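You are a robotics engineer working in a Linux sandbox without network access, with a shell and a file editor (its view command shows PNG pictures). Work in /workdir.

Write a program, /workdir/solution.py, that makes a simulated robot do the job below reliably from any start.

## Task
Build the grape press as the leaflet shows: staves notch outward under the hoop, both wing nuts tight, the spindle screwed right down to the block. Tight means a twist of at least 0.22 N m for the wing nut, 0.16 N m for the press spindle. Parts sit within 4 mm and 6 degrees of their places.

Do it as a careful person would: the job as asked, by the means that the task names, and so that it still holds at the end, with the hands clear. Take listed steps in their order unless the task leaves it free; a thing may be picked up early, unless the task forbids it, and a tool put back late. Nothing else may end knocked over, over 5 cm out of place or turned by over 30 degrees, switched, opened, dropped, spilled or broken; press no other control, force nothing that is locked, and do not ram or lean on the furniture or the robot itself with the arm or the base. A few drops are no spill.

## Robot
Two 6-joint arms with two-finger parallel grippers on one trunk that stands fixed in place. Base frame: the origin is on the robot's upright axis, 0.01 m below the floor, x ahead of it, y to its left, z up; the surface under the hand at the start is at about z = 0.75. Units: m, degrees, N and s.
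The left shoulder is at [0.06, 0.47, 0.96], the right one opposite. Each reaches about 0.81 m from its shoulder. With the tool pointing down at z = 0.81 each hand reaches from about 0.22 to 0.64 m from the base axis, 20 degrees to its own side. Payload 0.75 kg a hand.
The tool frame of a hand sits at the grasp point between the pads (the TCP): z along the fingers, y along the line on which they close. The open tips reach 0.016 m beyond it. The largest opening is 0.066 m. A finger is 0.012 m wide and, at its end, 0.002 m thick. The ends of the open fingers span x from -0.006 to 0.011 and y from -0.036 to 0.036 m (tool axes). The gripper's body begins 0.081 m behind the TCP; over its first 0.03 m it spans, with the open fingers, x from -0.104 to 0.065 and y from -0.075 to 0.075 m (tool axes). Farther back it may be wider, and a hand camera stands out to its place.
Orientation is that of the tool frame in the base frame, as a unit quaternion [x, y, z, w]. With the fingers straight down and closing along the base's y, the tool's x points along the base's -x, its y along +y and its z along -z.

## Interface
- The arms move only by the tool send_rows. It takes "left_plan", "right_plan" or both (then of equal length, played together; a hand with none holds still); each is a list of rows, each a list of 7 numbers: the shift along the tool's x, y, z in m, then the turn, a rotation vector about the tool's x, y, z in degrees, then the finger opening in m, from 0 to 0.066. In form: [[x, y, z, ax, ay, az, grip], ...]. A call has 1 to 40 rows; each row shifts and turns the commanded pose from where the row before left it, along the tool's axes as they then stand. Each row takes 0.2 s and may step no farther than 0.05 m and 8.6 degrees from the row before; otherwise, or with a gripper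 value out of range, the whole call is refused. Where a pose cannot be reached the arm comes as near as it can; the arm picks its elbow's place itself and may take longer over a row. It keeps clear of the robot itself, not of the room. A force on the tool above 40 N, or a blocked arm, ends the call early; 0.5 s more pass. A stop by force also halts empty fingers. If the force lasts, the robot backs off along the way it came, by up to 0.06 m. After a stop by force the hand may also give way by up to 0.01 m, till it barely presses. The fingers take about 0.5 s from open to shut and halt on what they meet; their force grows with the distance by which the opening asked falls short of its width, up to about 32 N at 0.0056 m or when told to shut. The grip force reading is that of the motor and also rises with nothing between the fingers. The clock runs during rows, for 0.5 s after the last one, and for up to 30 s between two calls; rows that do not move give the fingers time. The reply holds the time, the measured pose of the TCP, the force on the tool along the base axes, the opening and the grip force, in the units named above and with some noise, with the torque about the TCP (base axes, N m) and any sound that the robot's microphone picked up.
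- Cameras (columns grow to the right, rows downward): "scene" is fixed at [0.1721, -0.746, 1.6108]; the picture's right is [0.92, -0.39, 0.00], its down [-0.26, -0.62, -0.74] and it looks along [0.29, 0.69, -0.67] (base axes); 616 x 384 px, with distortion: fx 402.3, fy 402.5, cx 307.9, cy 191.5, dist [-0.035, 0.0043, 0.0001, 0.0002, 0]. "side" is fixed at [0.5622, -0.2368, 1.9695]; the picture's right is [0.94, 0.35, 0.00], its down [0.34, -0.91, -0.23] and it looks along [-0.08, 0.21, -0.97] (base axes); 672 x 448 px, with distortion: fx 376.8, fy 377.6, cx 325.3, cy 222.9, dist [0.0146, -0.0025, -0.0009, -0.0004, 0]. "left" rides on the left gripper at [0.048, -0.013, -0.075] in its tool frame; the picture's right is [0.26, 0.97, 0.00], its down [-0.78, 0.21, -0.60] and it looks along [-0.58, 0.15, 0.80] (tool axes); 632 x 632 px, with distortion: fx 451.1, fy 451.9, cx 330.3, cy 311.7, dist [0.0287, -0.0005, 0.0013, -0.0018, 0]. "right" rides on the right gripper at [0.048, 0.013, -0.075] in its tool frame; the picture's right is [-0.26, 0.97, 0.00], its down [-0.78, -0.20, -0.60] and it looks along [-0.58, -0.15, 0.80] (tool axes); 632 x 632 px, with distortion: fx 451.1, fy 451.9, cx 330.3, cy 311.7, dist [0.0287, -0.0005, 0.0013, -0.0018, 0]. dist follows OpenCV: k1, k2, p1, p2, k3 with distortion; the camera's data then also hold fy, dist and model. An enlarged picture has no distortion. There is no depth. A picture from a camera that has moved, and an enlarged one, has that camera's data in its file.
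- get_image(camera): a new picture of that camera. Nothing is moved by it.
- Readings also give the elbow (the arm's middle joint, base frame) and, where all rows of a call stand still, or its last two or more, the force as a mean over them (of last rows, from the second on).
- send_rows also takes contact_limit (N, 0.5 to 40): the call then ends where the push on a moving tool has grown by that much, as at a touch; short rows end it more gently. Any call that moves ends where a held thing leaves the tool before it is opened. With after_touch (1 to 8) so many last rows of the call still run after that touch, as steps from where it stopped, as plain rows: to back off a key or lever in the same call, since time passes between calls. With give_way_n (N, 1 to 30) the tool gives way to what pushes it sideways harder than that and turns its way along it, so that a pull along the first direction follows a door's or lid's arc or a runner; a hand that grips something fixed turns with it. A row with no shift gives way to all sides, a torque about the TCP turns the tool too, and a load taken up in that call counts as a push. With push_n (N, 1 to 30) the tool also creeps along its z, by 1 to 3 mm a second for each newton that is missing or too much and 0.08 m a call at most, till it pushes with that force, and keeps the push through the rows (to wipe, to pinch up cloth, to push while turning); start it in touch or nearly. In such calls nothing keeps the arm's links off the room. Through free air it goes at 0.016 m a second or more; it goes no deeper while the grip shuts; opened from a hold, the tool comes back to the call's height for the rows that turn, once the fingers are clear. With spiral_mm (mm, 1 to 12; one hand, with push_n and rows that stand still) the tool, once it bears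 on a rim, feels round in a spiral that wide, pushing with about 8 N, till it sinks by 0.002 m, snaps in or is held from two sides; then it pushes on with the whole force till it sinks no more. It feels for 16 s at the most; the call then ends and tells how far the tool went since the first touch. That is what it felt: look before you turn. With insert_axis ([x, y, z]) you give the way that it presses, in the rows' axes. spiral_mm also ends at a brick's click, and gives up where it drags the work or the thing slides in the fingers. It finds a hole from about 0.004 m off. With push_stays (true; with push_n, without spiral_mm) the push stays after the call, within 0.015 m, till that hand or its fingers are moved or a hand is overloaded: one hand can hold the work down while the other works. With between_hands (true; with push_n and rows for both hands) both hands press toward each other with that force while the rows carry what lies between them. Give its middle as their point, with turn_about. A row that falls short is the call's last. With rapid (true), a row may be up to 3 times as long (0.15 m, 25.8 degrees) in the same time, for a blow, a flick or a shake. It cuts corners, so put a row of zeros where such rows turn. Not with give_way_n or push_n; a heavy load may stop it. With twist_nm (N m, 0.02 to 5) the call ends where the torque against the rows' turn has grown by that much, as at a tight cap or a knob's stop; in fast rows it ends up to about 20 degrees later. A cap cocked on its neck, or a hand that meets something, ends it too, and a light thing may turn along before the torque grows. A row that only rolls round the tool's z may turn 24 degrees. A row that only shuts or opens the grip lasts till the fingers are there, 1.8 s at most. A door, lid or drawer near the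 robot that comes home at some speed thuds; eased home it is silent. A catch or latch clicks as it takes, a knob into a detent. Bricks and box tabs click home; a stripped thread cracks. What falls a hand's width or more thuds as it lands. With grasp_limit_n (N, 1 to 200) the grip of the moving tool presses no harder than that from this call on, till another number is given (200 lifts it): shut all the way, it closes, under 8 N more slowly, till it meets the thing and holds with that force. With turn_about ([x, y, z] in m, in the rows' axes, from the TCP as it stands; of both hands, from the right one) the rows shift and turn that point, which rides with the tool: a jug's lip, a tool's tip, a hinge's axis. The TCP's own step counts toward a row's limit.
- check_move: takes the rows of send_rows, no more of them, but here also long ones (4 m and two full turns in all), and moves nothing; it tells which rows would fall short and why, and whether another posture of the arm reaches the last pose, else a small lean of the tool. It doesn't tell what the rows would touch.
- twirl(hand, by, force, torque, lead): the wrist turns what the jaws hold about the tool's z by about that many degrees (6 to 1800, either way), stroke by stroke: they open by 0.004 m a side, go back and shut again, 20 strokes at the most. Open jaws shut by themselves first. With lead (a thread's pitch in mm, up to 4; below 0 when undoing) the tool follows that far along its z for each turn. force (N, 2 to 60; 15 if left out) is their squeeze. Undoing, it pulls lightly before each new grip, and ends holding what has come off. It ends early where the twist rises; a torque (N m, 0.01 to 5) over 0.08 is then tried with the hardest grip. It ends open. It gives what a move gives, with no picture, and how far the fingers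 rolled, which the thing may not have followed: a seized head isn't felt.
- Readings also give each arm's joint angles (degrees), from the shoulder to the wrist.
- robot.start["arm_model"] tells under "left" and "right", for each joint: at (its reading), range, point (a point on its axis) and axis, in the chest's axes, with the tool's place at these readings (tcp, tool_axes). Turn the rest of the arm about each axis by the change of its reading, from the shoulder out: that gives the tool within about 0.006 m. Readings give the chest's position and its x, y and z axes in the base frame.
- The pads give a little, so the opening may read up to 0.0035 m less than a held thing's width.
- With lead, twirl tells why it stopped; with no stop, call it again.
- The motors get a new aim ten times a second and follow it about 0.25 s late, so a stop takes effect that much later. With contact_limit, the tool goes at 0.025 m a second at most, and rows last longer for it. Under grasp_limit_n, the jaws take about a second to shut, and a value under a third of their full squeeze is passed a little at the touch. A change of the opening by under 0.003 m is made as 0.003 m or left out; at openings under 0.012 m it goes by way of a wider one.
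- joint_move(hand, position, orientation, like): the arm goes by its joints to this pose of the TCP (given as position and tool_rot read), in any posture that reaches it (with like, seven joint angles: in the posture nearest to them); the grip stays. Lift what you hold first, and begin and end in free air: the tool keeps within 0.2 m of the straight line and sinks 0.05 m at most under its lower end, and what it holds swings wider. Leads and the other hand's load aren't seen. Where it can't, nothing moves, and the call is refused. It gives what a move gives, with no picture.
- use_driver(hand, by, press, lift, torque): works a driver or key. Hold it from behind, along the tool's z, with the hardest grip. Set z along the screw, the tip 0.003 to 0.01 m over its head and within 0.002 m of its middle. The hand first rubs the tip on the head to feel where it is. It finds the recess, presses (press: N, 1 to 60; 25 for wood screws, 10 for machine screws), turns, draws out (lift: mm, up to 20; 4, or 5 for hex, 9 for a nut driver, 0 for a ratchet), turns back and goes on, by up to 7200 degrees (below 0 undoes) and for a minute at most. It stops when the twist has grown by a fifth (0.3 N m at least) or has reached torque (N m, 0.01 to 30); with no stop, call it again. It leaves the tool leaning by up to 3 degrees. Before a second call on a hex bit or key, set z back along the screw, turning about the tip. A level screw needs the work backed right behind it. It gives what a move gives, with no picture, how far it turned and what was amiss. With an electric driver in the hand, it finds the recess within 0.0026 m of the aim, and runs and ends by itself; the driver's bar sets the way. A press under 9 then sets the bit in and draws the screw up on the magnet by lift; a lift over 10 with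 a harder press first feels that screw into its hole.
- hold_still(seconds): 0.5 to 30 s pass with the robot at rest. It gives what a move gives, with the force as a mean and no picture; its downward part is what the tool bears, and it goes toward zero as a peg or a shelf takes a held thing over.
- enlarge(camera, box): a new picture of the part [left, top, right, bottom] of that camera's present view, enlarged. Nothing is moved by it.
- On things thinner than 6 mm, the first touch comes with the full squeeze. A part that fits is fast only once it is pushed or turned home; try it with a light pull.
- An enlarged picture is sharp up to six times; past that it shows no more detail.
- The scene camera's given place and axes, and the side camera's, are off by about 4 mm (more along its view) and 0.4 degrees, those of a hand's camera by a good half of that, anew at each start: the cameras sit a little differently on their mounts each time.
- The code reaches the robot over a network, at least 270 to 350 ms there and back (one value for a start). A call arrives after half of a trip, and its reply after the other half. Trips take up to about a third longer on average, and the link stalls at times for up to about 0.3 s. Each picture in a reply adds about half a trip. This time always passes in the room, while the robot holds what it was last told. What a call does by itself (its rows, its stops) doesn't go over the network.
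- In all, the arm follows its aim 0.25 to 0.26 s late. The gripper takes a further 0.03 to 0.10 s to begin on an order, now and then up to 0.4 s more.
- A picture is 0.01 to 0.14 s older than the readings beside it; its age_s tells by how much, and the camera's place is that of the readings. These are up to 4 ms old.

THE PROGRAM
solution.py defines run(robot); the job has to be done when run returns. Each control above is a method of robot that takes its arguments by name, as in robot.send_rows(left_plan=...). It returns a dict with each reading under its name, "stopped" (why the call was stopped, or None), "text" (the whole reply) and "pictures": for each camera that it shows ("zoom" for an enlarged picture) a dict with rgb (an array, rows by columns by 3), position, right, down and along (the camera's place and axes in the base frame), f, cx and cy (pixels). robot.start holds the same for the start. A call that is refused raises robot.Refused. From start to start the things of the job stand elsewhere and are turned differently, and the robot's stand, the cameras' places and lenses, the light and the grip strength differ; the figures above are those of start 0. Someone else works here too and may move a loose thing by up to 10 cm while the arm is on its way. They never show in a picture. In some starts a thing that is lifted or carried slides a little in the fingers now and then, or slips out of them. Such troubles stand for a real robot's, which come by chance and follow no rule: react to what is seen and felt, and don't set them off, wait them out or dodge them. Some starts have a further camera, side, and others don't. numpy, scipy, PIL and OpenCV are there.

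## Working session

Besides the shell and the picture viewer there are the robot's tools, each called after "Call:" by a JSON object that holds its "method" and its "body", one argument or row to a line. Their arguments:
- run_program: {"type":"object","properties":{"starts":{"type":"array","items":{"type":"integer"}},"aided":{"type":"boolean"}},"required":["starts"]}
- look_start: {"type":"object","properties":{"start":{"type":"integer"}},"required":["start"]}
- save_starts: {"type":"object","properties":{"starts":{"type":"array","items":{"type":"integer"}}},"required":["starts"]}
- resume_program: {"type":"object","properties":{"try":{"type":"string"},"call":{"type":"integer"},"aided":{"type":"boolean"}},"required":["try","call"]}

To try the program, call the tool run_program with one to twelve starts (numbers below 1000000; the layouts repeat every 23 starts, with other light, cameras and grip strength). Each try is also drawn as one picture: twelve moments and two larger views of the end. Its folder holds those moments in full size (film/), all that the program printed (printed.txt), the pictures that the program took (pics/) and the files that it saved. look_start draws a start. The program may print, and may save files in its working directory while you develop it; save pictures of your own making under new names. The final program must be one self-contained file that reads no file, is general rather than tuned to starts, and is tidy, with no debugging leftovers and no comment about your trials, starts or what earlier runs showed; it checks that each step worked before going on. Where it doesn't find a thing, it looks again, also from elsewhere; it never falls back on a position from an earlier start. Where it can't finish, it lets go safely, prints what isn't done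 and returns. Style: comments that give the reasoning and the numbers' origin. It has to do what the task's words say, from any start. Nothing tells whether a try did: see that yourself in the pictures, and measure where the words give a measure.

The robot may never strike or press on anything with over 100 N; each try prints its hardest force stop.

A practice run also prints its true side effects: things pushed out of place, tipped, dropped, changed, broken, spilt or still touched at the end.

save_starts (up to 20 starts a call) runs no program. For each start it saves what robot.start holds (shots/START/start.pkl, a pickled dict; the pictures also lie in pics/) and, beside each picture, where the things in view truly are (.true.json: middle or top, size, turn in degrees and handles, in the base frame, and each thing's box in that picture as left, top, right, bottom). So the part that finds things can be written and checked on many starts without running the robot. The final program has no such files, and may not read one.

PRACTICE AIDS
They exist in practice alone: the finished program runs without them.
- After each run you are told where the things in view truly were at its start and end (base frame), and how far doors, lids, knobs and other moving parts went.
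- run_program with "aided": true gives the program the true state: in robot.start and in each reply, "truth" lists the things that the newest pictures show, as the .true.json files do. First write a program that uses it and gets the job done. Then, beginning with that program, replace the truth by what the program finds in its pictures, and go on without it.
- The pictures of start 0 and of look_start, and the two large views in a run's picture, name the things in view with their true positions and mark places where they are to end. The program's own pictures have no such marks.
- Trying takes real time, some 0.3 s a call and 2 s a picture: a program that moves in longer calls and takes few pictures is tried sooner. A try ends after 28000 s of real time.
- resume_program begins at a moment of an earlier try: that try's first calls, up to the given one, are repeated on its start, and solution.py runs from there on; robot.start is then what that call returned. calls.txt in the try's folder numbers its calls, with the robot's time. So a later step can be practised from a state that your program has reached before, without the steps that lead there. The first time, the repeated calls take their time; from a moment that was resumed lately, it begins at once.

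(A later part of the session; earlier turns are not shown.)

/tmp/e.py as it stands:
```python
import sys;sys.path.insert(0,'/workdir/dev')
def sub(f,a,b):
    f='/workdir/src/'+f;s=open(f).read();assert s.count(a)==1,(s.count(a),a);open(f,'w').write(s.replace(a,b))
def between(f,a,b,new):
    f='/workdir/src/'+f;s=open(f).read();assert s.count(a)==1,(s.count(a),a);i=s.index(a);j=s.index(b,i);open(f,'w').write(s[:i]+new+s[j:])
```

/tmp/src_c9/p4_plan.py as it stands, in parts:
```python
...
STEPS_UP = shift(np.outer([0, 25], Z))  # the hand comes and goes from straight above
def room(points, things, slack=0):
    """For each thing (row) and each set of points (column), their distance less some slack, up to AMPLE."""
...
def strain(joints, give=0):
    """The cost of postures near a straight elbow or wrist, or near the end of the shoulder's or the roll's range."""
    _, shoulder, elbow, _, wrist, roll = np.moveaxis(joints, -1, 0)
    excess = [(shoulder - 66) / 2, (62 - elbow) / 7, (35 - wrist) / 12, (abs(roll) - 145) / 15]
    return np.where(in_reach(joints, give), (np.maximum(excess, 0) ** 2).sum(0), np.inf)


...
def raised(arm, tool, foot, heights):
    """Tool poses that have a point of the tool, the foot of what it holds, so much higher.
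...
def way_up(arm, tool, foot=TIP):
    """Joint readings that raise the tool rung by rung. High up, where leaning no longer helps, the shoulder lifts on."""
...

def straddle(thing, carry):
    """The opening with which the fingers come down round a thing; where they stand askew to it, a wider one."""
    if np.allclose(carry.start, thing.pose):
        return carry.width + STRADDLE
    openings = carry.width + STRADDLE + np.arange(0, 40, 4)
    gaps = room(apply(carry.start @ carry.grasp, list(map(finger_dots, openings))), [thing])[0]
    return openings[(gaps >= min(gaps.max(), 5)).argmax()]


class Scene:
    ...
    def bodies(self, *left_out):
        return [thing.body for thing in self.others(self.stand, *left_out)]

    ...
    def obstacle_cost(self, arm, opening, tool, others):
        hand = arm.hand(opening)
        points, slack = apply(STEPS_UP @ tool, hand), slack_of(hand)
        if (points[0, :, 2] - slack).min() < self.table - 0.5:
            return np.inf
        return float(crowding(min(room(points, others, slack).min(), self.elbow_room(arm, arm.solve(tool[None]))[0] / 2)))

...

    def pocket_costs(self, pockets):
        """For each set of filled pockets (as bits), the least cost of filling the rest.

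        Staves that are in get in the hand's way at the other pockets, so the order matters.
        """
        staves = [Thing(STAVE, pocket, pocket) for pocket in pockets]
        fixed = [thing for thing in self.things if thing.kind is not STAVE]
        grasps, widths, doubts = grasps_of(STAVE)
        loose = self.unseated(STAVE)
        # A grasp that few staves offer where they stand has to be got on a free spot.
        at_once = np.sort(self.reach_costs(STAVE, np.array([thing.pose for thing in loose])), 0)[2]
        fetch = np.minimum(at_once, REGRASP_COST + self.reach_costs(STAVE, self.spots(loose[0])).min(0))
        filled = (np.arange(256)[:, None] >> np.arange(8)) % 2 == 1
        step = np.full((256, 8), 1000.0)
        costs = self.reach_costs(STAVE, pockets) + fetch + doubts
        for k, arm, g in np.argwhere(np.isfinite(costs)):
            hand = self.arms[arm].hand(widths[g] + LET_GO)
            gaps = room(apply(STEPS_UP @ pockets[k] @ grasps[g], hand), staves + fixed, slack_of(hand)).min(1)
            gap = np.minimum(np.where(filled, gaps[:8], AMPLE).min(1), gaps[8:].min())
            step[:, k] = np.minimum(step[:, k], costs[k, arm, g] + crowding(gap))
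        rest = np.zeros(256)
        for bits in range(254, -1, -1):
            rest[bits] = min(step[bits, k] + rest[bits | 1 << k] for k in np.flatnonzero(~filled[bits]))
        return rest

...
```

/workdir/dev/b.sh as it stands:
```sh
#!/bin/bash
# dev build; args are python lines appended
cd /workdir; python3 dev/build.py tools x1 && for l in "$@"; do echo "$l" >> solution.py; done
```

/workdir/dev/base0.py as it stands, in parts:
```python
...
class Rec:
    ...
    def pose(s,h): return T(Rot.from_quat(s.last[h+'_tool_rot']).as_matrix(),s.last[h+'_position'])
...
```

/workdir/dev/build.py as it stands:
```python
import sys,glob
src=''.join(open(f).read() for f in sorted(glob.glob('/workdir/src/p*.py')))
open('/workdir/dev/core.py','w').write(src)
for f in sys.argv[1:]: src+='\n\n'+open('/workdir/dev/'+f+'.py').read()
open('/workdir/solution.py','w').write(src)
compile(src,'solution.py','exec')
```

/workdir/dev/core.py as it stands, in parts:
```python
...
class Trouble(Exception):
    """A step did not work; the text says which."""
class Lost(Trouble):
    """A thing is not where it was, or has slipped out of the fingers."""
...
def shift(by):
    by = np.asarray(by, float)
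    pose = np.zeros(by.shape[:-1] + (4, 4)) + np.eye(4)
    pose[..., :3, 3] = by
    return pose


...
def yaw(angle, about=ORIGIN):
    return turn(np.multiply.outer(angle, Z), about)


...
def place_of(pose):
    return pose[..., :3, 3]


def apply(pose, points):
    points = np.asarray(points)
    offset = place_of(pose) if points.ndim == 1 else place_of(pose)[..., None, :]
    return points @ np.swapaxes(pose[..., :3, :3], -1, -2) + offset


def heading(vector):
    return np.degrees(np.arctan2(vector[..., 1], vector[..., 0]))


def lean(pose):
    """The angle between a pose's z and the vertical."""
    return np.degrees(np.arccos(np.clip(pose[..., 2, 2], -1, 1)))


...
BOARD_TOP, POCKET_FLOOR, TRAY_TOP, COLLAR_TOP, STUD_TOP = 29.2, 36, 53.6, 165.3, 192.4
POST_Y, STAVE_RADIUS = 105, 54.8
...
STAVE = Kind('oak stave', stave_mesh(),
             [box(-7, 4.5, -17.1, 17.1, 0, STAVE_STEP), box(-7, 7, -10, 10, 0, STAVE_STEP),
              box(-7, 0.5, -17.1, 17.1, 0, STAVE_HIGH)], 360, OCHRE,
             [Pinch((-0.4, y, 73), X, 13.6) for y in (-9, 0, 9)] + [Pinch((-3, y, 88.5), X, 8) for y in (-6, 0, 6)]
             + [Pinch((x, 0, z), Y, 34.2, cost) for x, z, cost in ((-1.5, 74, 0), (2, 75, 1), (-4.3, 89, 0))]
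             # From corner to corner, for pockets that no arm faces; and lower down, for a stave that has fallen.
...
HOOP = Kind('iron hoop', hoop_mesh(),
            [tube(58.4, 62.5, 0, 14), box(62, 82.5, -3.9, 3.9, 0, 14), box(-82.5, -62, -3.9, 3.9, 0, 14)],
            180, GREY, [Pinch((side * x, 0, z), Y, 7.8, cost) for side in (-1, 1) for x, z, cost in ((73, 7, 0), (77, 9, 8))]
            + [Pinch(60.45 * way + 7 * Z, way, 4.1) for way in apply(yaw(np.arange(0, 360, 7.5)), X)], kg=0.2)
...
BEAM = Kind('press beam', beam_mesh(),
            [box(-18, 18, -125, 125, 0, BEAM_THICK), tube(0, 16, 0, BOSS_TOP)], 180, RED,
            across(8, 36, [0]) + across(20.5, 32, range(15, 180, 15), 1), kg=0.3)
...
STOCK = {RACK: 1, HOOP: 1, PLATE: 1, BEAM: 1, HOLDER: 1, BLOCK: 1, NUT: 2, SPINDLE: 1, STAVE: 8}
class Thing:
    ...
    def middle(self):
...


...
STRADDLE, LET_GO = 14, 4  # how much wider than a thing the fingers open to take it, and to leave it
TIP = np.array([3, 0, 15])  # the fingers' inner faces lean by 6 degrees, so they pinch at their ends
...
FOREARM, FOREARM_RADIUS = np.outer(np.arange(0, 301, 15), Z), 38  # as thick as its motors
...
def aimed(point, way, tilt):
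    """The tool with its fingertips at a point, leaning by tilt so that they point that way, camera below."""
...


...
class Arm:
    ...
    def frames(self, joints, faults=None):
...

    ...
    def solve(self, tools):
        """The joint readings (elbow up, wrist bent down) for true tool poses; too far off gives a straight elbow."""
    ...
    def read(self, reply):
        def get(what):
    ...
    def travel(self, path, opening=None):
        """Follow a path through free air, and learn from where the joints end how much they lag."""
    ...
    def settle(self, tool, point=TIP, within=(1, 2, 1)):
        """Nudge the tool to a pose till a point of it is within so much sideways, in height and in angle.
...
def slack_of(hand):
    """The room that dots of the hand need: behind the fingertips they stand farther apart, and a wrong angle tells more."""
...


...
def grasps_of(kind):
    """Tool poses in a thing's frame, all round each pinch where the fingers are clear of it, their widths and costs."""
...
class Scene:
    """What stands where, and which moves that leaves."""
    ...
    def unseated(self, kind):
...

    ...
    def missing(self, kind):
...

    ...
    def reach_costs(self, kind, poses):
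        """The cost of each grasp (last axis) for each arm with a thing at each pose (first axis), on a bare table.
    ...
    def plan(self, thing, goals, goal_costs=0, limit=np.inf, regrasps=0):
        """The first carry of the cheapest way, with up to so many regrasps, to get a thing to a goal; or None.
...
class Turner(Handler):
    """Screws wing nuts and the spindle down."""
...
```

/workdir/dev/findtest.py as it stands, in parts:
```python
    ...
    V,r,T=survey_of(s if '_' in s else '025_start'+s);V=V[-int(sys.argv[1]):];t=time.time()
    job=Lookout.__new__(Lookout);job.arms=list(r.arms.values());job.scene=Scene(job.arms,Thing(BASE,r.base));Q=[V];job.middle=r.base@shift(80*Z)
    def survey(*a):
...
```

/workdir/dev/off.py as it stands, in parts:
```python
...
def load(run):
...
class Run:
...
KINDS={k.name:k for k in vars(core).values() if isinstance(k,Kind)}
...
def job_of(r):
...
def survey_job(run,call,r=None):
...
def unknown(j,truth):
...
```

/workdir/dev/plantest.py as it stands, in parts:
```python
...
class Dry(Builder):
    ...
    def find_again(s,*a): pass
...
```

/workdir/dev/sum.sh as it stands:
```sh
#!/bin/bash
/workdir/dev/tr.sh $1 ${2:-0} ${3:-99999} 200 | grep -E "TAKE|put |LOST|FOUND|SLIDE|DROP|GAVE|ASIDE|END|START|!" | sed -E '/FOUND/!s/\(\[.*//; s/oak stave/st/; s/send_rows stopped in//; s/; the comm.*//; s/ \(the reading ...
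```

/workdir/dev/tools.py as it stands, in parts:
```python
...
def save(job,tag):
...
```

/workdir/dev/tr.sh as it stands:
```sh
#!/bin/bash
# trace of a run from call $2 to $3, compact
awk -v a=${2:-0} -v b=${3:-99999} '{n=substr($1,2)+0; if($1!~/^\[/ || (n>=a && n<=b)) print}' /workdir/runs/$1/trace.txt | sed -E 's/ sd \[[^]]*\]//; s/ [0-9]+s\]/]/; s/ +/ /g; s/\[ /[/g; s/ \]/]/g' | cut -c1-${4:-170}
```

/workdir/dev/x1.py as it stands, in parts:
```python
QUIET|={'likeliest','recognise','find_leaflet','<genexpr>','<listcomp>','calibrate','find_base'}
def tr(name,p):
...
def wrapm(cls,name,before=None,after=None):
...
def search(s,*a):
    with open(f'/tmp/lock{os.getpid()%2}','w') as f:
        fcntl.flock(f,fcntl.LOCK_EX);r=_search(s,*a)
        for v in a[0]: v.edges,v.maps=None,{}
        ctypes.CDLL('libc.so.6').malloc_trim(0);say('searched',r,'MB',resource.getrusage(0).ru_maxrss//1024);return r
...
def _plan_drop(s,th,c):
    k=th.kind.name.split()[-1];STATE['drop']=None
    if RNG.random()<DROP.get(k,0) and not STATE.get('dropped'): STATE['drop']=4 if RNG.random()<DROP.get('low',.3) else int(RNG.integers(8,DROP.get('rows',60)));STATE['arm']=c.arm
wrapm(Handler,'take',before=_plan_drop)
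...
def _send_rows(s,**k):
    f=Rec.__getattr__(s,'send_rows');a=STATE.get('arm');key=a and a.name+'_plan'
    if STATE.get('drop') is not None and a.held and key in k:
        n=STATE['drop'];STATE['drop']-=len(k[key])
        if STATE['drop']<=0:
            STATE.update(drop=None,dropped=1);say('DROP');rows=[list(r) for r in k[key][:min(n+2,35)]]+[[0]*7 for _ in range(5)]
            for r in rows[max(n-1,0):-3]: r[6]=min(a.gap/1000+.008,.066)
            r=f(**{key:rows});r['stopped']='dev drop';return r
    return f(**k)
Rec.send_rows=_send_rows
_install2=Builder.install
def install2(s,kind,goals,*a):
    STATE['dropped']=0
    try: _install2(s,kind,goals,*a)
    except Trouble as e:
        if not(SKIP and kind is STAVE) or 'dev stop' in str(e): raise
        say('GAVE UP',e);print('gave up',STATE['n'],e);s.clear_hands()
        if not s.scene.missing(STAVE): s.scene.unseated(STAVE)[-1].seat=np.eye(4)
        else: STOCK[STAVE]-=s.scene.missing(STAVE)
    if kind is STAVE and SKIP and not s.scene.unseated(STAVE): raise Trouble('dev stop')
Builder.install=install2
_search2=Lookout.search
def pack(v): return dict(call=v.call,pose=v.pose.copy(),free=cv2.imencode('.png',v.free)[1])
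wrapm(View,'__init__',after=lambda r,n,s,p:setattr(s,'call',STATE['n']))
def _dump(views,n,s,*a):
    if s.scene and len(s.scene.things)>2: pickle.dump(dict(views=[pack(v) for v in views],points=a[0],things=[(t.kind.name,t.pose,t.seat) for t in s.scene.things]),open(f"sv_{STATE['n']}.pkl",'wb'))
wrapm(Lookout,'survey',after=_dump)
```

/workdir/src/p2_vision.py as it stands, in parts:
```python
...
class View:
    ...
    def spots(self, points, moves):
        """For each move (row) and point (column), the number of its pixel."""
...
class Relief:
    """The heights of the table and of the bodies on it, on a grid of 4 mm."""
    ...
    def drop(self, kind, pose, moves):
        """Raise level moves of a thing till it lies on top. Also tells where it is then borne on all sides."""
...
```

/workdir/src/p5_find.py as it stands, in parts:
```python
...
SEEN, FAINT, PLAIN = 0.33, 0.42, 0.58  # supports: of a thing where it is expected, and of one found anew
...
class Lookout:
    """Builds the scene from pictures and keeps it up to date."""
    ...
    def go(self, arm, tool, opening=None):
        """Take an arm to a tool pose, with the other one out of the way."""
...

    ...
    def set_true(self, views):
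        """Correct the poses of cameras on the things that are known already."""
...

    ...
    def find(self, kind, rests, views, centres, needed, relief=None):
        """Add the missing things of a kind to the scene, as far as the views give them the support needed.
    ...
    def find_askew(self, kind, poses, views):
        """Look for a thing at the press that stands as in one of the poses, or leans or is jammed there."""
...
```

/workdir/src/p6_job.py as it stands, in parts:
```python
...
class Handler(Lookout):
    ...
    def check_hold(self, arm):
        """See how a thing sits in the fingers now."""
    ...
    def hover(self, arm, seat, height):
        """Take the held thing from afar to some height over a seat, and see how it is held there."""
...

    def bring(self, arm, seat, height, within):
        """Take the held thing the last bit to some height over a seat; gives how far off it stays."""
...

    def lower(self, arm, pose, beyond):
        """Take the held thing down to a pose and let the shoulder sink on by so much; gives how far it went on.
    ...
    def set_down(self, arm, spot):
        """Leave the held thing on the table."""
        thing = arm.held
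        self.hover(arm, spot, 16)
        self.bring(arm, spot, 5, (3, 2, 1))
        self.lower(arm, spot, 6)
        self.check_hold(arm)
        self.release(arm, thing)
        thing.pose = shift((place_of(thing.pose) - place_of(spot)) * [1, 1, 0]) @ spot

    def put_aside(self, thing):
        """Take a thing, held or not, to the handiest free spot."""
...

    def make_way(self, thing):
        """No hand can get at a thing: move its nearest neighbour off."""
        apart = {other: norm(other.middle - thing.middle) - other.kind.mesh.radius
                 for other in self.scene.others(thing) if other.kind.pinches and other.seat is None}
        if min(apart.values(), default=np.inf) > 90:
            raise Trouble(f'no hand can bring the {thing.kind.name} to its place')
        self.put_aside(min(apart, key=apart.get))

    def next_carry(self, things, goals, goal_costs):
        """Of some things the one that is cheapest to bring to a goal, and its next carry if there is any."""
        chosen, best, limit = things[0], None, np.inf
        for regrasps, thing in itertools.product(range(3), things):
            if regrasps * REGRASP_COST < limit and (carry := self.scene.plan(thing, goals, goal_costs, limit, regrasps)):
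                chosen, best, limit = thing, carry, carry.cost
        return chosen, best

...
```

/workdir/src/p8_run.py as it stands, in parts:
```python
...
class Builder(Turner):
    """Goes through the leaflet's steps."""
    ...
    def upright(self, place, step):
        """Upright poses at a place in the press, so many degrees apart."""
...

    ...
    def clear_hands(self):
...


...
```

View /tmp/m.png

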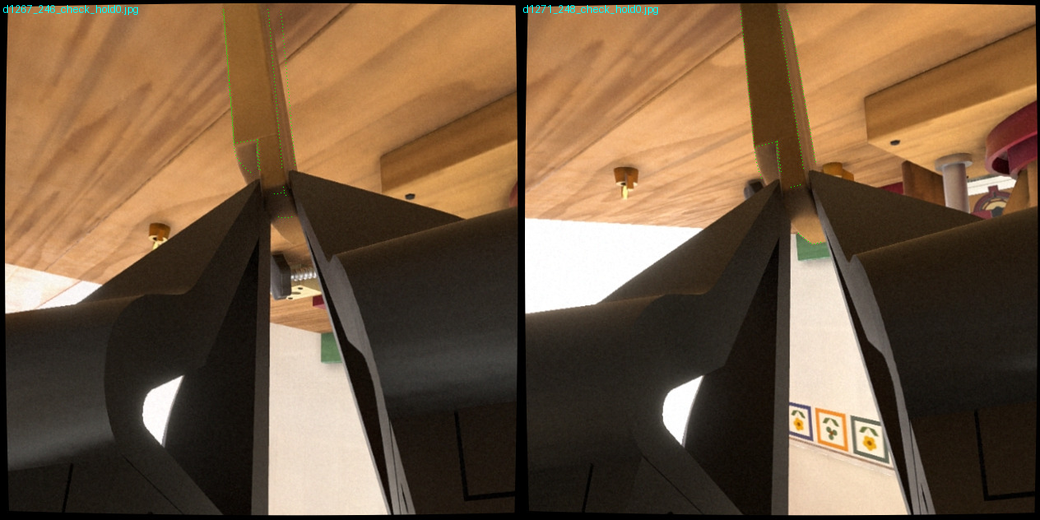

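```bash
cd /workdir; cat > /tmp/ed.py <<'E'
exec(open('/tmp/e.py').read())
sub('p6_job.py',"""        self.hover(arm, spot, 16)
        self.bring(arm, spot, 5, (3, 2, 1))
        self.lower(arm, spot, 6)
        self.check_hold(arm)
        self.release""","""        for _ in range(3):
            self.hover(arm, spot, 16)
            self.bring(arm, spot, 5, (3, 2, 1))
            self.lower(arm, spot, 6)
            self.check_hold(arm)
            if lean(thing.pose @ inv(spot)) < 5:  # a stave topples from 8 degrees on
                break
        self.release""")
E
python3 /tmp/ed.py; python3 dev/build.py; cat > /tmp/a.py <<'E'
from off import *
for run in sys.argv[1:]:
    run='041_start'+run;r=Run(run);seen=[]
    for c in sorted(int(f.split('_')[-1][:-4]) for f in glob.glob(f'/workdir/runs/{run}/sv_*.pkl')):
        d=pickle.load(open(f'/workdir/runs/{run}/sv_{c}.pkl','rb'));j=job_of(r);T=[Thing(KINDS[n],p,s) for n,p,s in d['things']];S=Scene(j.arms,T[0]);S.things=T;B=inv(S.base.pose)
        for t in T:
            if t.kind is STAVE and lean(t.pose)>20 and not any(norm(t.middle-m)<8 for m in seen):
                seen.append(t.middle);t.seat=None;sp=S.spots(t);t0=time.time();p=S.plan(t,sp)
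                print(run[9:],c,apply(B,t.middle).round(),'up',t.pose[2,:3].round(1),'axis',heading(t.pose[:3,2]).round(),'reach',min(norm((t.middle-a.shoulder)[:2]) for a in j.arms).round(),p and (round(float(p.cost),1),p.arm.name,round(float(lean(p.target)))),round(time.time()-t0),flush=True)
E
(dev/py /tmp/a.py 1 8 15 > /tmp/o1 & dev/py /tmp/a.py 12 17 > /tmp/o2; wait); cat /tmp/o1 /tmp/o2 | sed 's/  */ /g'
```

```text
1 238 [173. 431. 6.] up [-1. 0. 0.] axis 21.0 reach 638.0 (0.5, 'left', 90) 1
1 382 [-211. 301. 6.] up [-1. 0. 0.] axis -35.0 reach 324.0 (1.6, 'left', 90) 2
8 219 [-100. 251. 7.] up [1. 0. 0.] axis 99.0 reach 465.0 (2.2, 'left', 90) 1
8 286 [-88. 164. 7.] up [-1. 0. -0.] axis 176.0 reach 536.0 (0.4, 'left', 90) 1
8 349 [147. 433. 7.] up [ 1. -0. 0.] axis 7.0 reach 602.0 (0.4, 'left', 90) 1
8 406 [-55. 6. 67.] up [ 0.3 0. -1. ] axis -17.0 reach 553.0 None 1
15 322 [-199. 70. 18.] up [-0. -1. -0.] axis -20.0 reach 522.0 (0.3, 'left', 90) 3
15 424 [-128. 262. 6.] up [1. 0. 0.] axis 20.0 reach 446.0 (0.5, 'left', 90) 1
15 481 [-85. 165. 7.] up [ 1. 0. -0.] axis 172.0 reach 536.0 (0.4, 'left', 90) 1
12 300 [-162. 183. 7.] up [1. 0. 0.] axis -31.0 reach 485.0 (0.7, 'left', 90) 1
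12 462 [-251. 129. 7.] up [-1. 0. 0.] axis 23.0 reach 481.0 (0.3, 'left', 90) 2
12 676 [-116. 151. 5.] up [-1. -0. 0.] axis -174.0 reach 539.0 None 3
17 363 [-146. 250. 7.] up [ 1. -0. -0.] axis -114.0 reach 389.0 (0.3, 'left', 90) 1
17 424 [-253. 130. 7.] up [ 1. -0. 0.] axis 89.0 reach 370.0 (0.7, 'left', 90) 1
17 424 [-156. 156. 7.] up [-1. -0. 0.] axis 25.0 reach 426.0 (0.4, 'left', 90) 1
17 521 [107. 333. 13.] up [0.9 0.4 0. ] axis 85.0 reach 615.0 None 1
```

```bash
cd /workdir; cat > /tmp/ed.py <<'E'
exec(open('/tmp/e.py').read())
sub('p4_plan.py',"""

def straddle(""","""# One shove: the fingers' opening, the tool's poses along it, and the pose that the thing should end in.
Shove = namedtuple('Shove', 'arm opening tools target')


def straddle(""")
sub('p4_plan.py',"""    def pocket_costs(self""",'''    def can_take(self, thing, *gone):
        """Whether a hand could carry a thing off, were some others gone."""
        scene = Scene(self.arms, self.base)
        scene.things = self.others(self.stand, *gone)
        return bool(scene.plan(thing, scene.spots(thing)))

    def shoves(self, thing):
        """Ways to push a thing along with the fingertips; first those that are short and lead towards a shoulder."""
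        kind, others, relief = thing.kind, self.others(thing), Relief(self.table, self.bodies(thing))
        dots, handy = apply(thing.pose, kind.dots), np.array([350, np.clip(thing.middle[1], -300, 300), self.table])
        for length, angle in sorted(itertools.product((40, 80, 120), range(0, 360, 15)), key=lambda pair: norm(
                thing.middle + apply(yaw(pair[1]), pair[0] * X) - handy) + 1.1 * pair[0]):
            ahead = apply(yaw(angle), X)
            moves = shift(np.outer(np.arange(0, length + 21, 20), ahead))
            poses = relief.drop(kind, thing.pose, moves[:-1])[0] @ thing.pose
            if np.diff(poses[:, 2, 3]).max() > 3 or apply(poses[-1], kind.dots)[:, 0].min() < min(dots[:, 0].min(), 250):
                continue  # it would run into something, or too near the table's edge
            along, aside, up = apply(yaw(-angle), dots - thing.middle).T
            heel = dots[(along + abs(aside) + up / 2).argmin()]
            for opening, behind, arm in itertools.product((20, 0), (10, 22), self.arms):
                way, tilt = (a.ravel() for a in np.meshgrid(np.arange(0, 360, 10), np.arange(-20, 76, 5)))
                tools = moves[:, None] @ aimed(heel - behind * ahead + 5 * Z, way, tilt)
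                cost = strain(arm.solve(tools)).max(0) + (tilt / 50) ** 2 + opening / 5 * abs(tools[0, :, :3, 1] @ ahead)
                hand = arm.hand(opening)
                for k in np.argsort(cost)[:np.sum(cost < 4 + 12 * (not opening))][:60]:
                    if (room(apply(STEPS_UP @ tools[0, k], hand), [thing]).min() > 2
                            and all(self.obstacle_cost(arm, opening, tool, others) < 10 for tool in tools[:, k])):
                        yield Shove(arm, opening, tools[:, k], poses[-1])
                        break
                else:
                    continue
                break

    def pocket_costs(self''')
between('p6_job.py',"    def make_way(","    def next_carry(",'''    def shove(self, thing):
        """Push a thing to where a hand can take it, and look for it there."""
        for arm, opening, tools, target in self.scene.shoves(thing):
            if self.scene.can_take(Thing(thing.kind, target), thing):
                self.go(arm, raised(arm, tools[0], TIP, 32), opening)
                arm.settle(raised(arm, tools[0], TIP, 25), within=(2, 3, 2))
                for tool in tools:
                    if arm.settle(tool, within=(3, 1.5, 3)) > 8:
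                        break
                    thing.pose = target
                arm.travel(way_up(arm, arm.tool)[1:4])
                raise Lost(thing)
        raise Trouble(f'no hand can get at the {thing.kind.name}')

    def make_way(self, thing):
        """No hand can take a thing: move its nearest neighbour off if that helps, or else the thing itself."""
        apart = {other: norm(other.middle - thing.middle) - other.kind.mesh.radius
                 for other in self.scene.others(thing) if other.kind.pinches and other.seat is None}
        near = [other for other in sorted(apart, key=apart.get) if apart[other] < 90 and self.scene.can_take(other)]
        if near and self.scene.can_take(thing, *near):
            self.put_aside(near[0])
        else:
            self.shove(thing)

''')
E
python3 /tmp/ed.py; python3 dev/build.py; cat > /tmp/a.py <<'E'
from off import *
def test(S,t,tag):
    B=inv(S.base.pose);t0=time.time();print(tag,apply(B,t.middle).round(),'take',S.can_take(t))
    for n,s in enumerate(S.shoves(t)):
        ok=S.can_take(Thing(t.kind,s.target),t);print('   ',s.arm.name,s.opening,apply(B@s.tools[[0,-1]],TIP).round().tolist(),'tilt',(180-lean(s.tools[0])).round(),ok,round(time.time()-t0))
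        if ok or n>5: break
    print('   ',round(time.time()-t0),'s')
for run,c,m in (('12',676,[-116,151,5]),('17',521,[107,333,13])):
    j,V,truth,pts=survey_job('041_start'+run,c);S=j.scene;t=min(S.things,key=lambda t:norm(apply(inv(S.base.pose),t.middle)-m));t.seat=None;test(S,t,run)
for run,c in (('12',300),('8',349),('12',889),('1',475)):
    j,V,truth,pts=survey_job('041_start'+run,c);S=j.scene;V=[V[1],V[4]]+V[6:];u=unknown(j,truth)[-1];core.STOCK[STAVE]=sum(t.kind is STAVE for t in S.things)+1;j.set_true(V)
    if run=='1': j.find_askew(STAVE,j.upright(POCKET_FLOOR*Z,45)@shift(STAVE_RADIUS*X),V)
    else: j.find(STAVE,[*STAVE.rests,*STAVE.slants],V,np.array([[u['centre'][0]*1000,u['centre'][1]*1000,S.table]]),FAINT,Relief(S.table,S.bodies()))
    test(S,S.things[-1],run)
E
dev/py /tmp/a.py
```

```text
12 [-116.  151.    5.] take False
    left 20 [[-47.0, 155.0, 3.0], [-107.0, 154.0, 3.0]] tilt 15.0 True 5
    5 s
17 [107. 333.  13.] take False
    left 20 [[130.0, 390.0, 19.0], [104.0, 335.0, 19.0]] tilt 40.0 False 3
    left 20 [[123.0, 402.0, 17.0], [112.0, 343.0, 17.0]] tilt 35.0 False 4
    left 20 [[131.0, 278.0, 18.0], [97.0, 327.0, 18.0]] tilt 35.0 False 6
    left 20 [[98.0, 390.0, 9.0], [104.0, 331.0, 9.0]] tilt 40.0 True 8
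    8 s
12 [-51. -72.  55.] take True
    right 20 [[5.0, -55.0, 73.0], [-53.0, -72.0, 73.0]] tilt 55.0 True 3
    3 s
8 [-70. 151.  30.] take True
    left 20 [[-29.0, 145.0, 35.0], [-89.0, 146.0, 35.0]] tilt 15.0 True 2
    2 s
12 [-96. 136.  17.] take True
    14 s
1 [  4. -76.  93.] take True
    6 s
```

```bash
cd /workdir; cat > /tmp/ed.py <<'E'
exec(open('/tmp/e.py').read())
sub('p4_plan.py',"""# One shove: the fingers' opening, the tool's poses along it, and the pose that the thing should end in.
Shove = namedtuple('Shove', 'arm opening tools target')
""","")
between('p4_plan.py',"    def shoves(self","    def pocket_costs(self",'''    def pushes(self, thing, angle, moves):
        """Ways to push a thing along with the fingertips: the arm, the fingers' opening, and a tool pose for each move."""
        dots, ahead, others = apply(thing.pose, thing.kind.dots), apply(yaw(angle), X), self.others(thing)
        along, aside, up = apply(yaw(-angle), dots - thing.middle).T
        heel = dots[(along + abs(aside) + up / 2).argmin()]
        way, tilt = (a.ravel() for a in np.meshgrid(np.arange(0, 360, 10), np.arange(-20, 76, 5)))
        # Two fingertips side by side keep it from veering; shut ones fit into narrower gaps.
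        for opening, behind, arm in itertools.product((20, 0), (10, 22), self.arms):
            tools = moves[:, None] @ aimed(heel - behind * ahead + 5 * Z, way, tilt)
            cost = strain(arm.solve(tools)).max(0) / 4 + (tilt / 50) ** 2 + opening / 4 * abs(tools[0, :, :3, 1] @ ahead)
            for k in np.argsort(cost)[:min(np.sum(cost < 4), 60)]:
                if (room(apply(STEPS_UP @ tools[0, k], arm.hand(opening)), [thing]).min() > 2
                        and all(self.obstacle_cost(arm, opening, tool, others) < 10 for tool in tools[:, k])):
                    yield arm, opening, tools[:, k]

    def plan_shove(self, thing):
        """A short push, best towards the robot, after which a hand can take a thing; and its pose then."""
        relief, handy = Relief(self.table, self.bodies(thing)), [350, np.clip(thing.middle[1], -300, 300), self.table]
        cost = {(length, angle): norm(thing.middle + apply(yaw(angle), length * X) - handy) + 1.1 * length
                for length in (40, 80, 120) for angle in range(0, 360, 15)}
        for length, angle in sorted(cost, key=cost.get):
            moves = shift(np.outer(np.arange(0, length + 21, 20), apply(yaw(angle), X)))
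            poses = relief.drop(thing.kind, thing.pose, moves[:-1])[0] @ thing.pose
            ends = apply(poses[[0, -1]], thing.kind.dots)[..., 0].min(1)
            # It must not run into anything, nor get near the table's edge.
            if np.diff(poses[:, 2, 3]).max() < 3 and ends[1] > min(ends[0], 250):
                push = next(self.pushes(thing, angle, moves), None)
                if push and self.can_take(Thing(thing.kind, poses[-1]), thing):
                    return *push, poses[-1]
        raise Trouble(f'no hand can get at the {thing.kind.name}')

''')
between('p6_job.py',"    def shove(self","    def make_way(",'''    def shove(self, thing):
        """Push a thing to where a hand can take it. It may veer, so it then counts as lost."""
        arm, opening, tools, target = self.scene.plan_shove(thing)
        self.go(arm, raised(arm, tools[0], TIP, 32), opening)
        for tool in raised(arm, tools[0], TIP, 25), *tools:
            if arm.settle(tool, within=(3, 1.5, 3)) > 8:
                break
        arm.travel(way_up(arm, arm.tool)[1:4])
        thing.pose = target
        raise Lost(thing)

''')
E
python3 /tmp/ed.py; python3 dev/build.py; cat dev/plantest.py
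```

```text
"dry run of the planner: plantest.py what seed layouts...   (what: letters of psHbBnS; F = each stave falls once)"
from off import *
def middle_of(k,p): d=apply(p,k.mesh.corners);return (d.min(0)+d.max(0))/2
Arm.travel=Arm.follow=Arm.settle=lambda *a,**k:True
class Dry(Builder):
    def __init__(s,n,seed):
        s.rng=rng=np.random.default_rng([n,seed]);L=pickle.load(open('layouts.pkl','rb'))[n%23];M=pickle.load(open('stands.pkl','rb'))[n];st=pickle.load(open('/workdir/shots/0/start.pkl','rb'))
        s.arms=[Arm(Fake(st),h) for h in('left','right')];P=M@L['press'];s.scene=sc=Scene(s.arms,Thing(BASE,P));s.out=[];s.fall=0
        for a in s.arms:
            a.joints=PARKED+0.
            if seed: a.faults[:12]=rng.normal(size=12)*[1,1,1,.1,.1,.2,.4,.5,.5,2,2,2]
        sc.things+=[Thing(RACK,P@shift([0,310,0])),Thing(HOLDER,P@shift([55,-345,0]))]
        for t in L['things']:
            if t['name'] in('leaflet','copper coil'): continue
            k=KINDS[t['name']];c=np.r_[apply(M,np.array(t['centre'])*1000)[:2],sc.table];t['yaw']+=heading(M[:3,0])
            if k is not SPINDLE: sc.things.append(Thing(k,shift(c)@yaw(t['yaw']+(90 if k in(HOOP,BEAM) else 0))))
            elif t['centre'][2]*1000-sc.table>30: sc.things.append(Thing(k,P@shift([55,-345,0])))
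            else:
                ps=[shift(c-middle_of(k,p)*[1,1,0])@p for p in yaw(rng.uniform(0,360,60))@k.rests[0]]
                sc.things.append(Thing(k,max(ps,key=lambda p:min(0,room(apply(p,k.dots)[None],sc.things).min()))))
        ls=[Thing(LEAFLET,P@shift([x,y,0])) for x in(190,205,225) for y in(-50,0,-100,-75,-25)]
        sc.things.append(max(ls,key=lambda l:min(8,min(room(apply(t.pose,t.kind.dots)[None],[l]).min() for t in sc.things))))
    def inspect(s,arm,thing,near):
        if next(s.scene.viewpoints(arm,thing.body,near),None) is None: s.out.append('NOVIEW')
    def take(s,thing,c):
        a=c.arm;sw=round(heading((c.start@inv(thing.pose))[:3,0]));width=c.width;a.joints=q=a.solve(c.start@c.grasp);a.held,a.in_hand,a.gap=thing,inv(c.grasp),width;r=a.solve(c.target@c.grasp)
        w=s.scene.way_in(a);b=a.burden(w[-1] if w else q,thing.kind.kg)
        s.out.append(f"{thing.kind.name.split()[-1][:2]}{a.name[0].upper()}{width:.0f}{'>' if not c.final else '='+str(round(heading((inv(s.scene.base.pose)@c.target)[:3,0])/45)%8) if thing.kind is STAVE else ''}"+(f'~{sw}' if sw else '')+(f'[e{q[2]:.0f}]' if q[2]<50 else '')+(f'[E{r[2]:.0f}]' if r[2]<50 else '')+(f'[b{b:.1f}]' if b>3.7 else ''))
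        if s.fall and thing.kind.name in s.fall and not hasattr(thing,'fell'):
            thing.fell=1;a.held=None;k=thing.kind
            for _ in range(200):
                i=s.rng.integers(1,len(k.rests));p=shift(np.r_[thing.middle[:2]+s.rng.normal(size=2)*30,s.scene.table])@yaw(s.rng.uniform(0,360))@k.rests[i]
                for h in (0,18):
                    g=room(apply(above(p,h),k.dots)[None],s.scene.others(thing)).min()
                    if -.5<g<(1 if h else 99): thing.pose=above(p,h);s.out.append(f'FELL{i}');raise Lost(thing)
    def find_again(s,*a): pass
    def set_down(s,arm,spot): s.put(arm,spot,0);arm.held=None
    def put(s,arm,seat,depth): arm.held.pose=seat;arm.joints=arm.solve(seat@inv(arm.in_hand));return True
    def start_nut(s,arm,seat):
        s.put(arm,seat,0);s.out.append(f'sw{s.swings(arm,arm.held,yaw(WAYS[0],place_of(seat))@arm.tool,6)[0]}');return True
    def release(s,arm,*a): arm.held=None
    leave=release
    def screw_down(s,th):
        arm=st=None;A=[]
        for i in range(5):
            arm,st,a=s.best_stroke(th,arm,st,False);th.pose=th.pose@yaw(-a);A.append(a)
        s.out.append(f'turn{np.mean(A):.0f}')
if __name__=='__main__':
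  for n in [int(a) for a in sys.argv[3:]] or range(23):
    j=Dry(n,int(sys.argv[2]));t=time.time();sc=j.scene;P=sc.base.pose;w=sys.argv[1];j.fall='oak stave pressing block'*('F' in w)
    done={PLATE:[P@shift(TRAY_TOP*Z)],STAVE:j.upright(36*Z,45)@shift(STAVE_RADIUS*X),HOOP:[P@shift(117*Z)],BLOCK:[P@shift(65.4*Z)],BEAM:[P@shift(COLLAR_TOP*Z)],NUT:P@shift([[0,105,181.3],[0,-105,181.3]]),SPINDLE:[]}
    for c,f,k in zip('psHbBnS',(j.lay_plate,j.stand_staves,j.slip_on_hoop,j.stand_block,j.lay_beam,j.screw_on_nuts,j.screw_in_spindle),done):
        try:
            if c in w: f();continue
        except Trouble as e:
            j.out.append(f'**{str(e)[:8]}**')
            for a in j.arms: a.held=None
        for th,p in zip([x for x in sc.things if x.kind is k],done[k]): th.pose=th.seat=p
    print(n,place_of(P)[:2].round(),f'{time.time()-t:.0f}s',' '.join(j.out),flush=True)
```

```bash
cd /workdir; python3 - <<'E'
s=open('dev/plantest.py').read()
s=s.replace("    def find_again(s,*a): pass","    def find_again(s,*a): pass\n    def shove(s,t):\n        a,o,T,p=s.scene.plan_shove(t);s.out.append(f'SHOVE{(place_of(p)-place_of(t.pose))[:2].round()}');t.pose=p;raise Lost(t)")
s=s.replace("str(e)[:8]","str(e)[:16]")
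open('dev/plantest.py','w').write(s)
E
(dev/py plantest.py psHbBnS 1 20 26 > /tmp/o1 2>&1 & dev/py plantest.py psHbBnS 1 30 > /tmp/o2 2>&1; wait); cat /tmp/o1 /tmp/o2; cat dev/stands.py | head -20
```

```text
20 [622. -21.] 249s plR24 stL14> stR34=1[E46] stL8=2[E43] stL34> stR14=6 stL14=5 stL34=3 stL14> stR34=4 hoL4 **no hand can get ** hoL4> hoR8 blR46[e46] **no hand can get ** nuR19 sw80 turn72 nuR41> nuL19 sw75 turn71 spR53 turn50
26 [ 471. -295.] 61s plR24 stR8=1 stR34=7 stR8=0 stR34=3 stR34=5 stR34=6 stL14> stR8=2 stL34> stR8=4 **no hand can get ** blR46 beR32 nuR19 sw180 turn180 nuR19 sw160 turn180 spR14> spR53 turn180
30 [585. -42.] 264s plR24 stL34> stR34=1 stL14=2[E47] stL14> stR34=0[E46] stL14> stR8=6 stL8=5 stL34=3 stL34> stR34=4 **no hand can get ** hoL8> hoR8 blR46 beR32[b3.8] nuR19 sw110 turn110 nuR19> nuL19 sw85 turn85 spR53 turn70
from off import *
L=pickle.load(open('layouts.pkl','rb'));N=('iron hoop','pressing plate','pressing block','press beam');out={}
for d in glob.glob('/workdir/shots/*'):
    n=int(d.split('/')[-1]);T={}
    for f in glob.glob(d+'/pics/*.true.json'):
        j=json.load(open(f))
        for t in (j if isinstance(j,list) else j['things']): T[t['name']]=np.array(t['centre'])*1000
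    l=L[n%23];A=np.array([[t['centre'] for t in l['things'] if t['name']==k][0] for k in N])*1000;B=np.array([T[k] for k in N])
    a,b=[(M-M.mean(0))@[1,1j,0] for M in(A,B)];M=shift(B.mean(0))@yaw(np.degrees(np.angle((b*a.conj()).sum())))@shift(-A.mean(0));out[n]=M
pickle.dump(out,open('stands.pkl','wb'))
for k in range(23): print(k,' | '.join('%d: %.0f %.0f %.0f'%(n,*place_of(out[n]@L[k]['press'])[:2],heading((out[n]@L[k]['press'])[:3,0])) for n in sorted(out) if n%23==k))
U={}
for n in sorted(out):
    P=out[n]@L[n%23]['press'];k=next((k for k in U if k%23==n%23 and norm(place_of(out[k]@L[k%23]['press'])-place_of(P))<8),n);U.setdefault(k,[]).append(n)
print('UNIQ',' | '.join('%d x%d: %.0f %.0f'%(k,len(v),*place_of(out[k]@L[k%23]['press'])[:2]) for k,v in sorted(U.items(),key=lambda kv:kv[0]%23) if sum(j%23==k%23 for j in U)>1));print('UNIQ',*U)
print('UNIQ no side:',[n for n in out if not os.path.exists(f'/workdir/shots/{n}/pics/000_side.png')])
```

```bash
cd /workdir; dev/py stands.py | grep -E "^UNIQ|^20 |^7 |^3 "; ls shots | wc -l
```

```text
3 3: 485 -96 -4 | 26: 471 -295 -4 | 49: 471 -295 -4 | 72: 478 -196 -4 | 95: 471 -295 -4 | 118: 478 -196 -4 | 141: 471 -295 -4 | 500000: 485 -96 -4
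7 7: 535 8 -0 | 30: 585 -42 -1 | 53: 535 8 -0 | 76: 535 8 -0 | 99: 585 -42 -1
20 20: 622 -21 7 | 43: 579 -77 7 | 66: 622 -21 7 | 89: 622 -21 7 | 112: 622 -21 7 | 135: 578 -77 7 | 158: 622 -21 7 | 181: 622 -21 7 | 204: 622 -21 7
UNIQ 0 x4: 509 56 | 23 x2: 556 3 | 1 x3: 528 -29 | 24 x2: 528 -30 | 2 x3: 548 -132 | 25 x1: 522 72 | 71 x1: 548 -132 | 3 x2: 485 -96 | 26 x4: 471 -295 | 72 x2: 478 -196 | 4 x3: 487 -7 | 73 x1: 487 -7 | 5 x3: 489 99 | 28 x2: 489 99 | 6 x4: 531 3 | 52 x1: 531 3 | 7 x3: 535 8 | 30 x2: 585 -42 | 9 x2: 507 -9 | 32 x2: 507 -9 | 10 x3: 505 34 | 56 x2: 505 34 | 11 x5: 565 -28 | 34 x1: 565 -28 | 12 x2: 527 -104 | 35 x2: 527 -105 | 5003 x1: 527 -105 | 13 x2: 495 -27 | 36 x1: 495 -27 | 82 x1: 549 -73 | 14 x3: 515 -50 | 37 x2: 515 -50 | 15 x2: 562 -32 | 61 x2: 562 -32 | 16 x3: 487 -66 | 39 x1: 487 -66 | 17 x4: 535 35 | 40 x2: 535 35 | 18 x3: 551 -140 | 41 x2: 541 -41 | 19 x4: 556 -60 | 42 x2: 556 -60 | 20 x5: 622 -21 | 43 x2: 579 -77 | 89 x2: 622 -21 | 21 x1: 516 -29 | 44 x2: 517 -79 | 67 x2: 518 -129 | 22 x3: 511 -4 | 68 x1: 511 -3
UNIQ 0 1 2 3 4 5 6 7 8 9 10 11 12 13 14 15 16 17 18 19 20 21 22 23 24 25 26 28 30 32 34 35 36 37 39 40 41 42 43 44 52 56 61 67 68 71 72 73 82 89 5003
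UNIQ no side: []
120
```

```bash
cd /workdir; cat > /tmp/a.py <<'E'
from plantest import *
j=Dry(26,0);S=j.scene;B=inv(S.base.pose)
for t in S.things: print(t.kind.name,place_of(t.pose)[:2].round(),place_of(B@t.pose)[:2].round(),heading((B@t.pose)[:3,0]).round(),end=' | ')
h=[t for t in S.things if t.kind is HOOP][0];g,w,d=grasps_of(HOOP)
S.things=[t for t in S.things if t.kind is not STAVE]
c=S.reach_costs(HOOP,h.pose[None])[0];print()
for k,a in enumerate(j.arms):
    print(a.name,np.isfinite(c[k]).sum(),norm((h.middle-a.shoulder)[:2]));o=[]
    for i in np.flatnonzero(np.isfinite(c[k])):
        tool=h.pose@g[i];hand=a.hand(w[i]+STRADDLE);O=S.others(h);r=room(apply(STEPS_UP@tool,hand),O,slack_of(hand)).min(1);e=room(apply(a.frames(a.solve(tool[None]))[2],FOREARM),O,FOREARM_RADIUS)[:,0]
        o.append((min(r.min(),e.min()),r.min().round(1),O[r.argmin()].kind.name,e.min().round(1),O[e.argmin()].kind.name,c[k,i].round(1),apply(B@tool,TIP).round(),(180-lean(tool)).round(),a.solve(tool).round()))
    for x in sorted(o,key=lambda x:-x[0])[:5]: print('   ',*x[1:])
E
dev/py /tmp/a.py
```

```text
press base [ 471. -295.] [0. 0.] -0.0 | stave rack [494.  14.] [  0. 310.] -0.0 | spindle holder [ 501. -643.] [  55. -345.] -0.0 | oak stave [415. 134.] [-87. 424.] -142.0 | oak stave [285.  32.] [-209.  313.] -102.0 | oak stave [386.  54.] [-110.  342.] 100.0 | oak stave [442. -83.] [-44. 209.] -180.0 | oak stave [559. 186.] [ 53. 486.] -107.0 | oak stave [541.  40.] [ 46. 339.] -180.0 | oak stave [537. -25.] [ 46. 274.] -180.0 | oak stave [532. -90.] [ 46. 209.] -180.0 | iron hoop [702.   4.] [209. 315.] 81.0 | pressing plate [ 610. -389.] [145. -84.] 70.0 | pressing block [ 584. -504.] [ 127. -200.] 96.0 | press beam [ 675. -706.] [ 233. -395.] -12.0 | wing nut [ 345. -469.] [-113.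 -183.] -46.0 | wing nut [ 268. -753.] [-170. -471.] -8.0 | press spindle [ 555. -617.] [ 107. -315.] -9.0 | leaflet [ 672. -360.] [205. -50.] -0.0 | 
left 0 793.4857700411733
right 0 797.9077021496307
```

```bash
cd /workdir; sed -i 's/job.middle=r.base@shift(80\*Z)/job.middle=r.base@shift(80*Z);job.fixed=[]/' dev/findtest.py; (dev/py findtest.py 99 11 18 2 > /tmp/o1 2>&1 & dev/py findtest.py 99 20 3 5 > /tmp/o2 2>&1; wait); cat /tmp/o1 /tmp/o2
```

```text
11 97s flet0[220  -5   0] rack71[  0 310   0] ho66 pl76 be75 lder81[  55 -345    0] bl75 nu78 nu74 sp59 st75 st66 st66 st66 st64 st69 st68 st62
18 98s flet0[ 182 -106    1] rack69[  0 310   0] ho63 pl70 be70 lder92[  55 -345    0] bl82 nu80 nu75 sp60 st71 st67 st67 st64 st61 st72 st65 st61
2 112s flet0[222   0   0] rack67[   0  310 -179] ho64 pl64 be79 lder71[  54 -345    0] bl81 nu87 nu71 st75 st75 st72 st69 st62 st64 st59 sp55 st62
20 79s flet0[196 -65   2] rack62[  0 310   0] ho76 pl82 be80 lder65[  54 -345    0] bl79 nu88 nu73 sp65 st80 st78 st80 st77 st73 st75 st74 st65
3 124s flet0[221   0   0] rack67[  0 310   0] ho62 pl78 be67 lder85[  55 -344    0] bl77 nu80 nu77 st67 st66 st63 st64 st67 st71 st66 sp59 st60
5 118s flet0[222   0   0] rack63[  0 310   0] ho70 pl77 be63 lder70[  55 -345    0] bl79 nu74 nu70 st88 st86 st80 st81 st75 st74 st73 st73 sp57
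```

```bash
cd /workdir; python3 - <<'E'
s=open('dev/x1.py').read()
i=s.index("_install2=Builder.install")
s=s[:i]+'''_install2=Builder.install
def install2(s,kind,goals,*a):
    STATE['dropped']=0
    try: _install2(s,kind,goals,*a)
    except Trouble as e:
        if not SKIP or kind is BEAM or 'dev stop' in str(e): raise
        say('GAVE UP',e);print('gave up',STATE['n'],e);save(s,'gave up');s.clear_hands()
        if not s.scene.missing(kind): s.scene.unseated(kind)[-1].seat=goals[np.argmin(a[1])] if kind is STAVE else np.eye(4)
        elif kind is STAVE: s.scene.things.append(Thing(STAVE,shift([0,0,0]),goals[np.argmin(a[1])]))
        for k in STOCK: STOCK[k]-=s.scene.missing(k)
Builder.install=install2
def pack(v): return dict(call=v.call,pose=v.pose.copy(),free=cv2.imencode('.png',v.free)[1])
wrapm(View,'__init__',after=lambda r,n,s,p:setattr(s,'call',STATE['n']))
def _dump(s,views,points):
    if len(s.scene.things)>2: pickle.dump(dict(views=[pack(v) for v in views],points=points,things=[(t.kind.name,t.pose,t.seat) for t in s.scene.things]),open(f"sv_{STATE['n']}.pkl",'wb'))
wrapm(Lookout,'search',before=lambda s,v,c,f:_dump(s,v,c))
wrapm(Lookout,'find_askew',before=lambda s,k,p,v:_dump(s,v,[place_of(p[-1])]))
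wrapm(Scene,'plan_shove',after=lambda r,n,s,th:say('SHOVE',th.kind.name,r[0].name,r[1],apply(inv(s.base.pose)@r[2][[0,-1]],TIP).round().tolist()))
NOSCREW=False;DROPS=1
_screw=Turner.screw_down
Turner.screw_down=lambda s,th:None if NOSCREW else _screw(s,th)
_survey=Lookout.survey
def survey(s,points,aside,cameras):
    if aside==-160 and any(t.seat is not None for t in s.scene.things) and SKIP: raise Trouble('dev: not found on the table')
    return _survey(s,points,aside,cameras)
Lookout.survey=survey
'''
s=s.replace("and not STATE.get('dropped'):","and STATE.get('dropped',0)<(1 if th.kind is STAVE else DROPS):").replace("drop=None,dropped=1)","drop=None,dropped=STATE['dropped']+1)")
s=s.replace("QUIET|={","QUIET|={'vanished',").replace("v.edges,v.maps=None,{}","v.edges,v.maps,v.telling=None,{},v.free")
open('dev/x1.py','w').write(s)
E
dev/b.sh "HASTY=False" "STOP='pressing plate'" "DROP={'plate':1,'low':0,'rows':20}"
```

```text
(no output)
```

Call:
{"method": "run_program", "body": {
  "starts": [4],
  "aided": true
}}

```text
start 4: the program ran to its end; ended at 420 s after 215 calls; force stops 0; side effects: none; picture: runs/042_start4/film.png
truly, at the start (base frame, m): oak stave middle [0.393, 0.49, 0.779], turned -125.0 degrees; oak stave middle [0.264, 0.288, 0.779], turned -38.0 degrees; oak stave middle [0.394, 0.267, 0.779], turned 4.0 degrees; oak stave middle [0.344, 0.152, 0.779], turned 119.0 degrees; oak stave middle [0.515, 0.506, 0.779], turned -103.0 degrees; oak stave middle [0.558, 0.343, 0.779], turned 177.0 degrees; oak stave middle [0.554, 0.278, 0.779], turned 177.0 degrees; oak stave middle [0.589, 0.186, 0.779], turned -74.0 degrees; iron hoop middle [0.681, 0.32, 0.739], turned -4.0 degrees; pressing plate middle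 [0.356, -0.467, 0.752], turned 170.0 degrees; pressing block middle [0.529, -0.178, 0.774], turned -175.0 degrees; press beam middle [0.702, -0.369, 0.743], turned -37.0 degrees; wing nut middle [0.357, -0.203, 0.743], turned 14.0 degrees; wing nut middle [0.457, -0.418, 0.743], turned -139.0 degrees; press spindle middle [0.484, -0.275, 0.749], turned -138.0 degrees; leaflet middle [0.734, -0.016, 0.865], turned -90.0 degrees
truly, at the end (base frame, m): oak stave middle [0.393, 0.49, 0.779], turned -125.0 degrees; oak stave middle [0.264, 0.288, 0.779], turned -38.0 degrees; oak stave middle [0.394, 0.267, 0.779], turned 4.0 degrees; oak stave middle [0.344, 0.152, 0.779], turned 119.0 degrees; oak stave middle [0.515, 0.506, 0.779], turned -103.0 degrees; oak stave middle [0.558, 0.343, 0.779], turned 177.0 degrees; oak stave middle [0.554, 0.278, 0.779], turned 177.0 degrees; oak stave middle [0.589, 0.186, 0.779], turned -74.0 degrees; iron hoop middle [0.681, 0.32, 0.739], turned -4.0 degrees; pressing plate middle [0.496, 0.003, 0.807], turned 106.0 degrees; pressing block middle [0.529, -0.178, 0.774], turned -175.0 degrees; press beam middle [0.702, -0.369, 0.743], turned -37.0 degrees; wing nut middle [0.357, -0.203, 0.743], turned 14.0 degrees; wing nut middle [0.457, -0.418, 0.743], turned -139.0 degrees; press spindle middle [0.484, -0.275, 0.749], turned -138.0 degrees
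lost pressing plate 119
lost pressing plate 161
Stopped: dev stop. Not done: the plate, the staves, the hoop, the block, the beam, the wing nuts, the spindle.
```

```bash
cd /workdir; dev/sum.sh 042_start4; dev/b.sh "HASTY=False" "SKIP=NOSCREW=True" "DROP={'hoop':1,'block':1,'beam':1,'nut':1,'spindle':1,'stave':.12,'low':.1,'rows':44}"
```

```text
[106] pressing plate right 24 swivel 0 [0. 0. 28.] tilt 38 cost 0.5 final True at [-118.9 -476. -0.1 0.2 2.5] 
[118] DROP
[119] LOST pressing plate [-120.8 -475.5 119. 0.1 2.6] ['put', 'hover', 'drive', 'travel', 'follow', 'send']
[131] FOUND pressing plate [-117. -477.6 -0.3 0.1 2.4] ([0.35, -0.46, 0.75], 170.0, 0, [0.73, 0.77])
[135] pressing plate right 24 swivel 0 [0. 0. 28.] tilt 37 cost 0.5 final True at [-116. -476.9 0.2 0.2 2.6]  >11
[161] LOST pressing plate [0.3 2.9 54. 0.2 -60.8] []
[173] FOUND pressing plate [0.4 3. 54.7 0.8 -14.4] ([0.49, 0.00, 0.80], 105.0, 0, [0.78, 0.82])
[179] pressing plate right 24 swivel 0 [0. 0. 28.] tilt 38 cost 0.4 final True at [1.2 2.9 54. 0.3 -14.5]  >16
[215] END real 452 cpu 145
```

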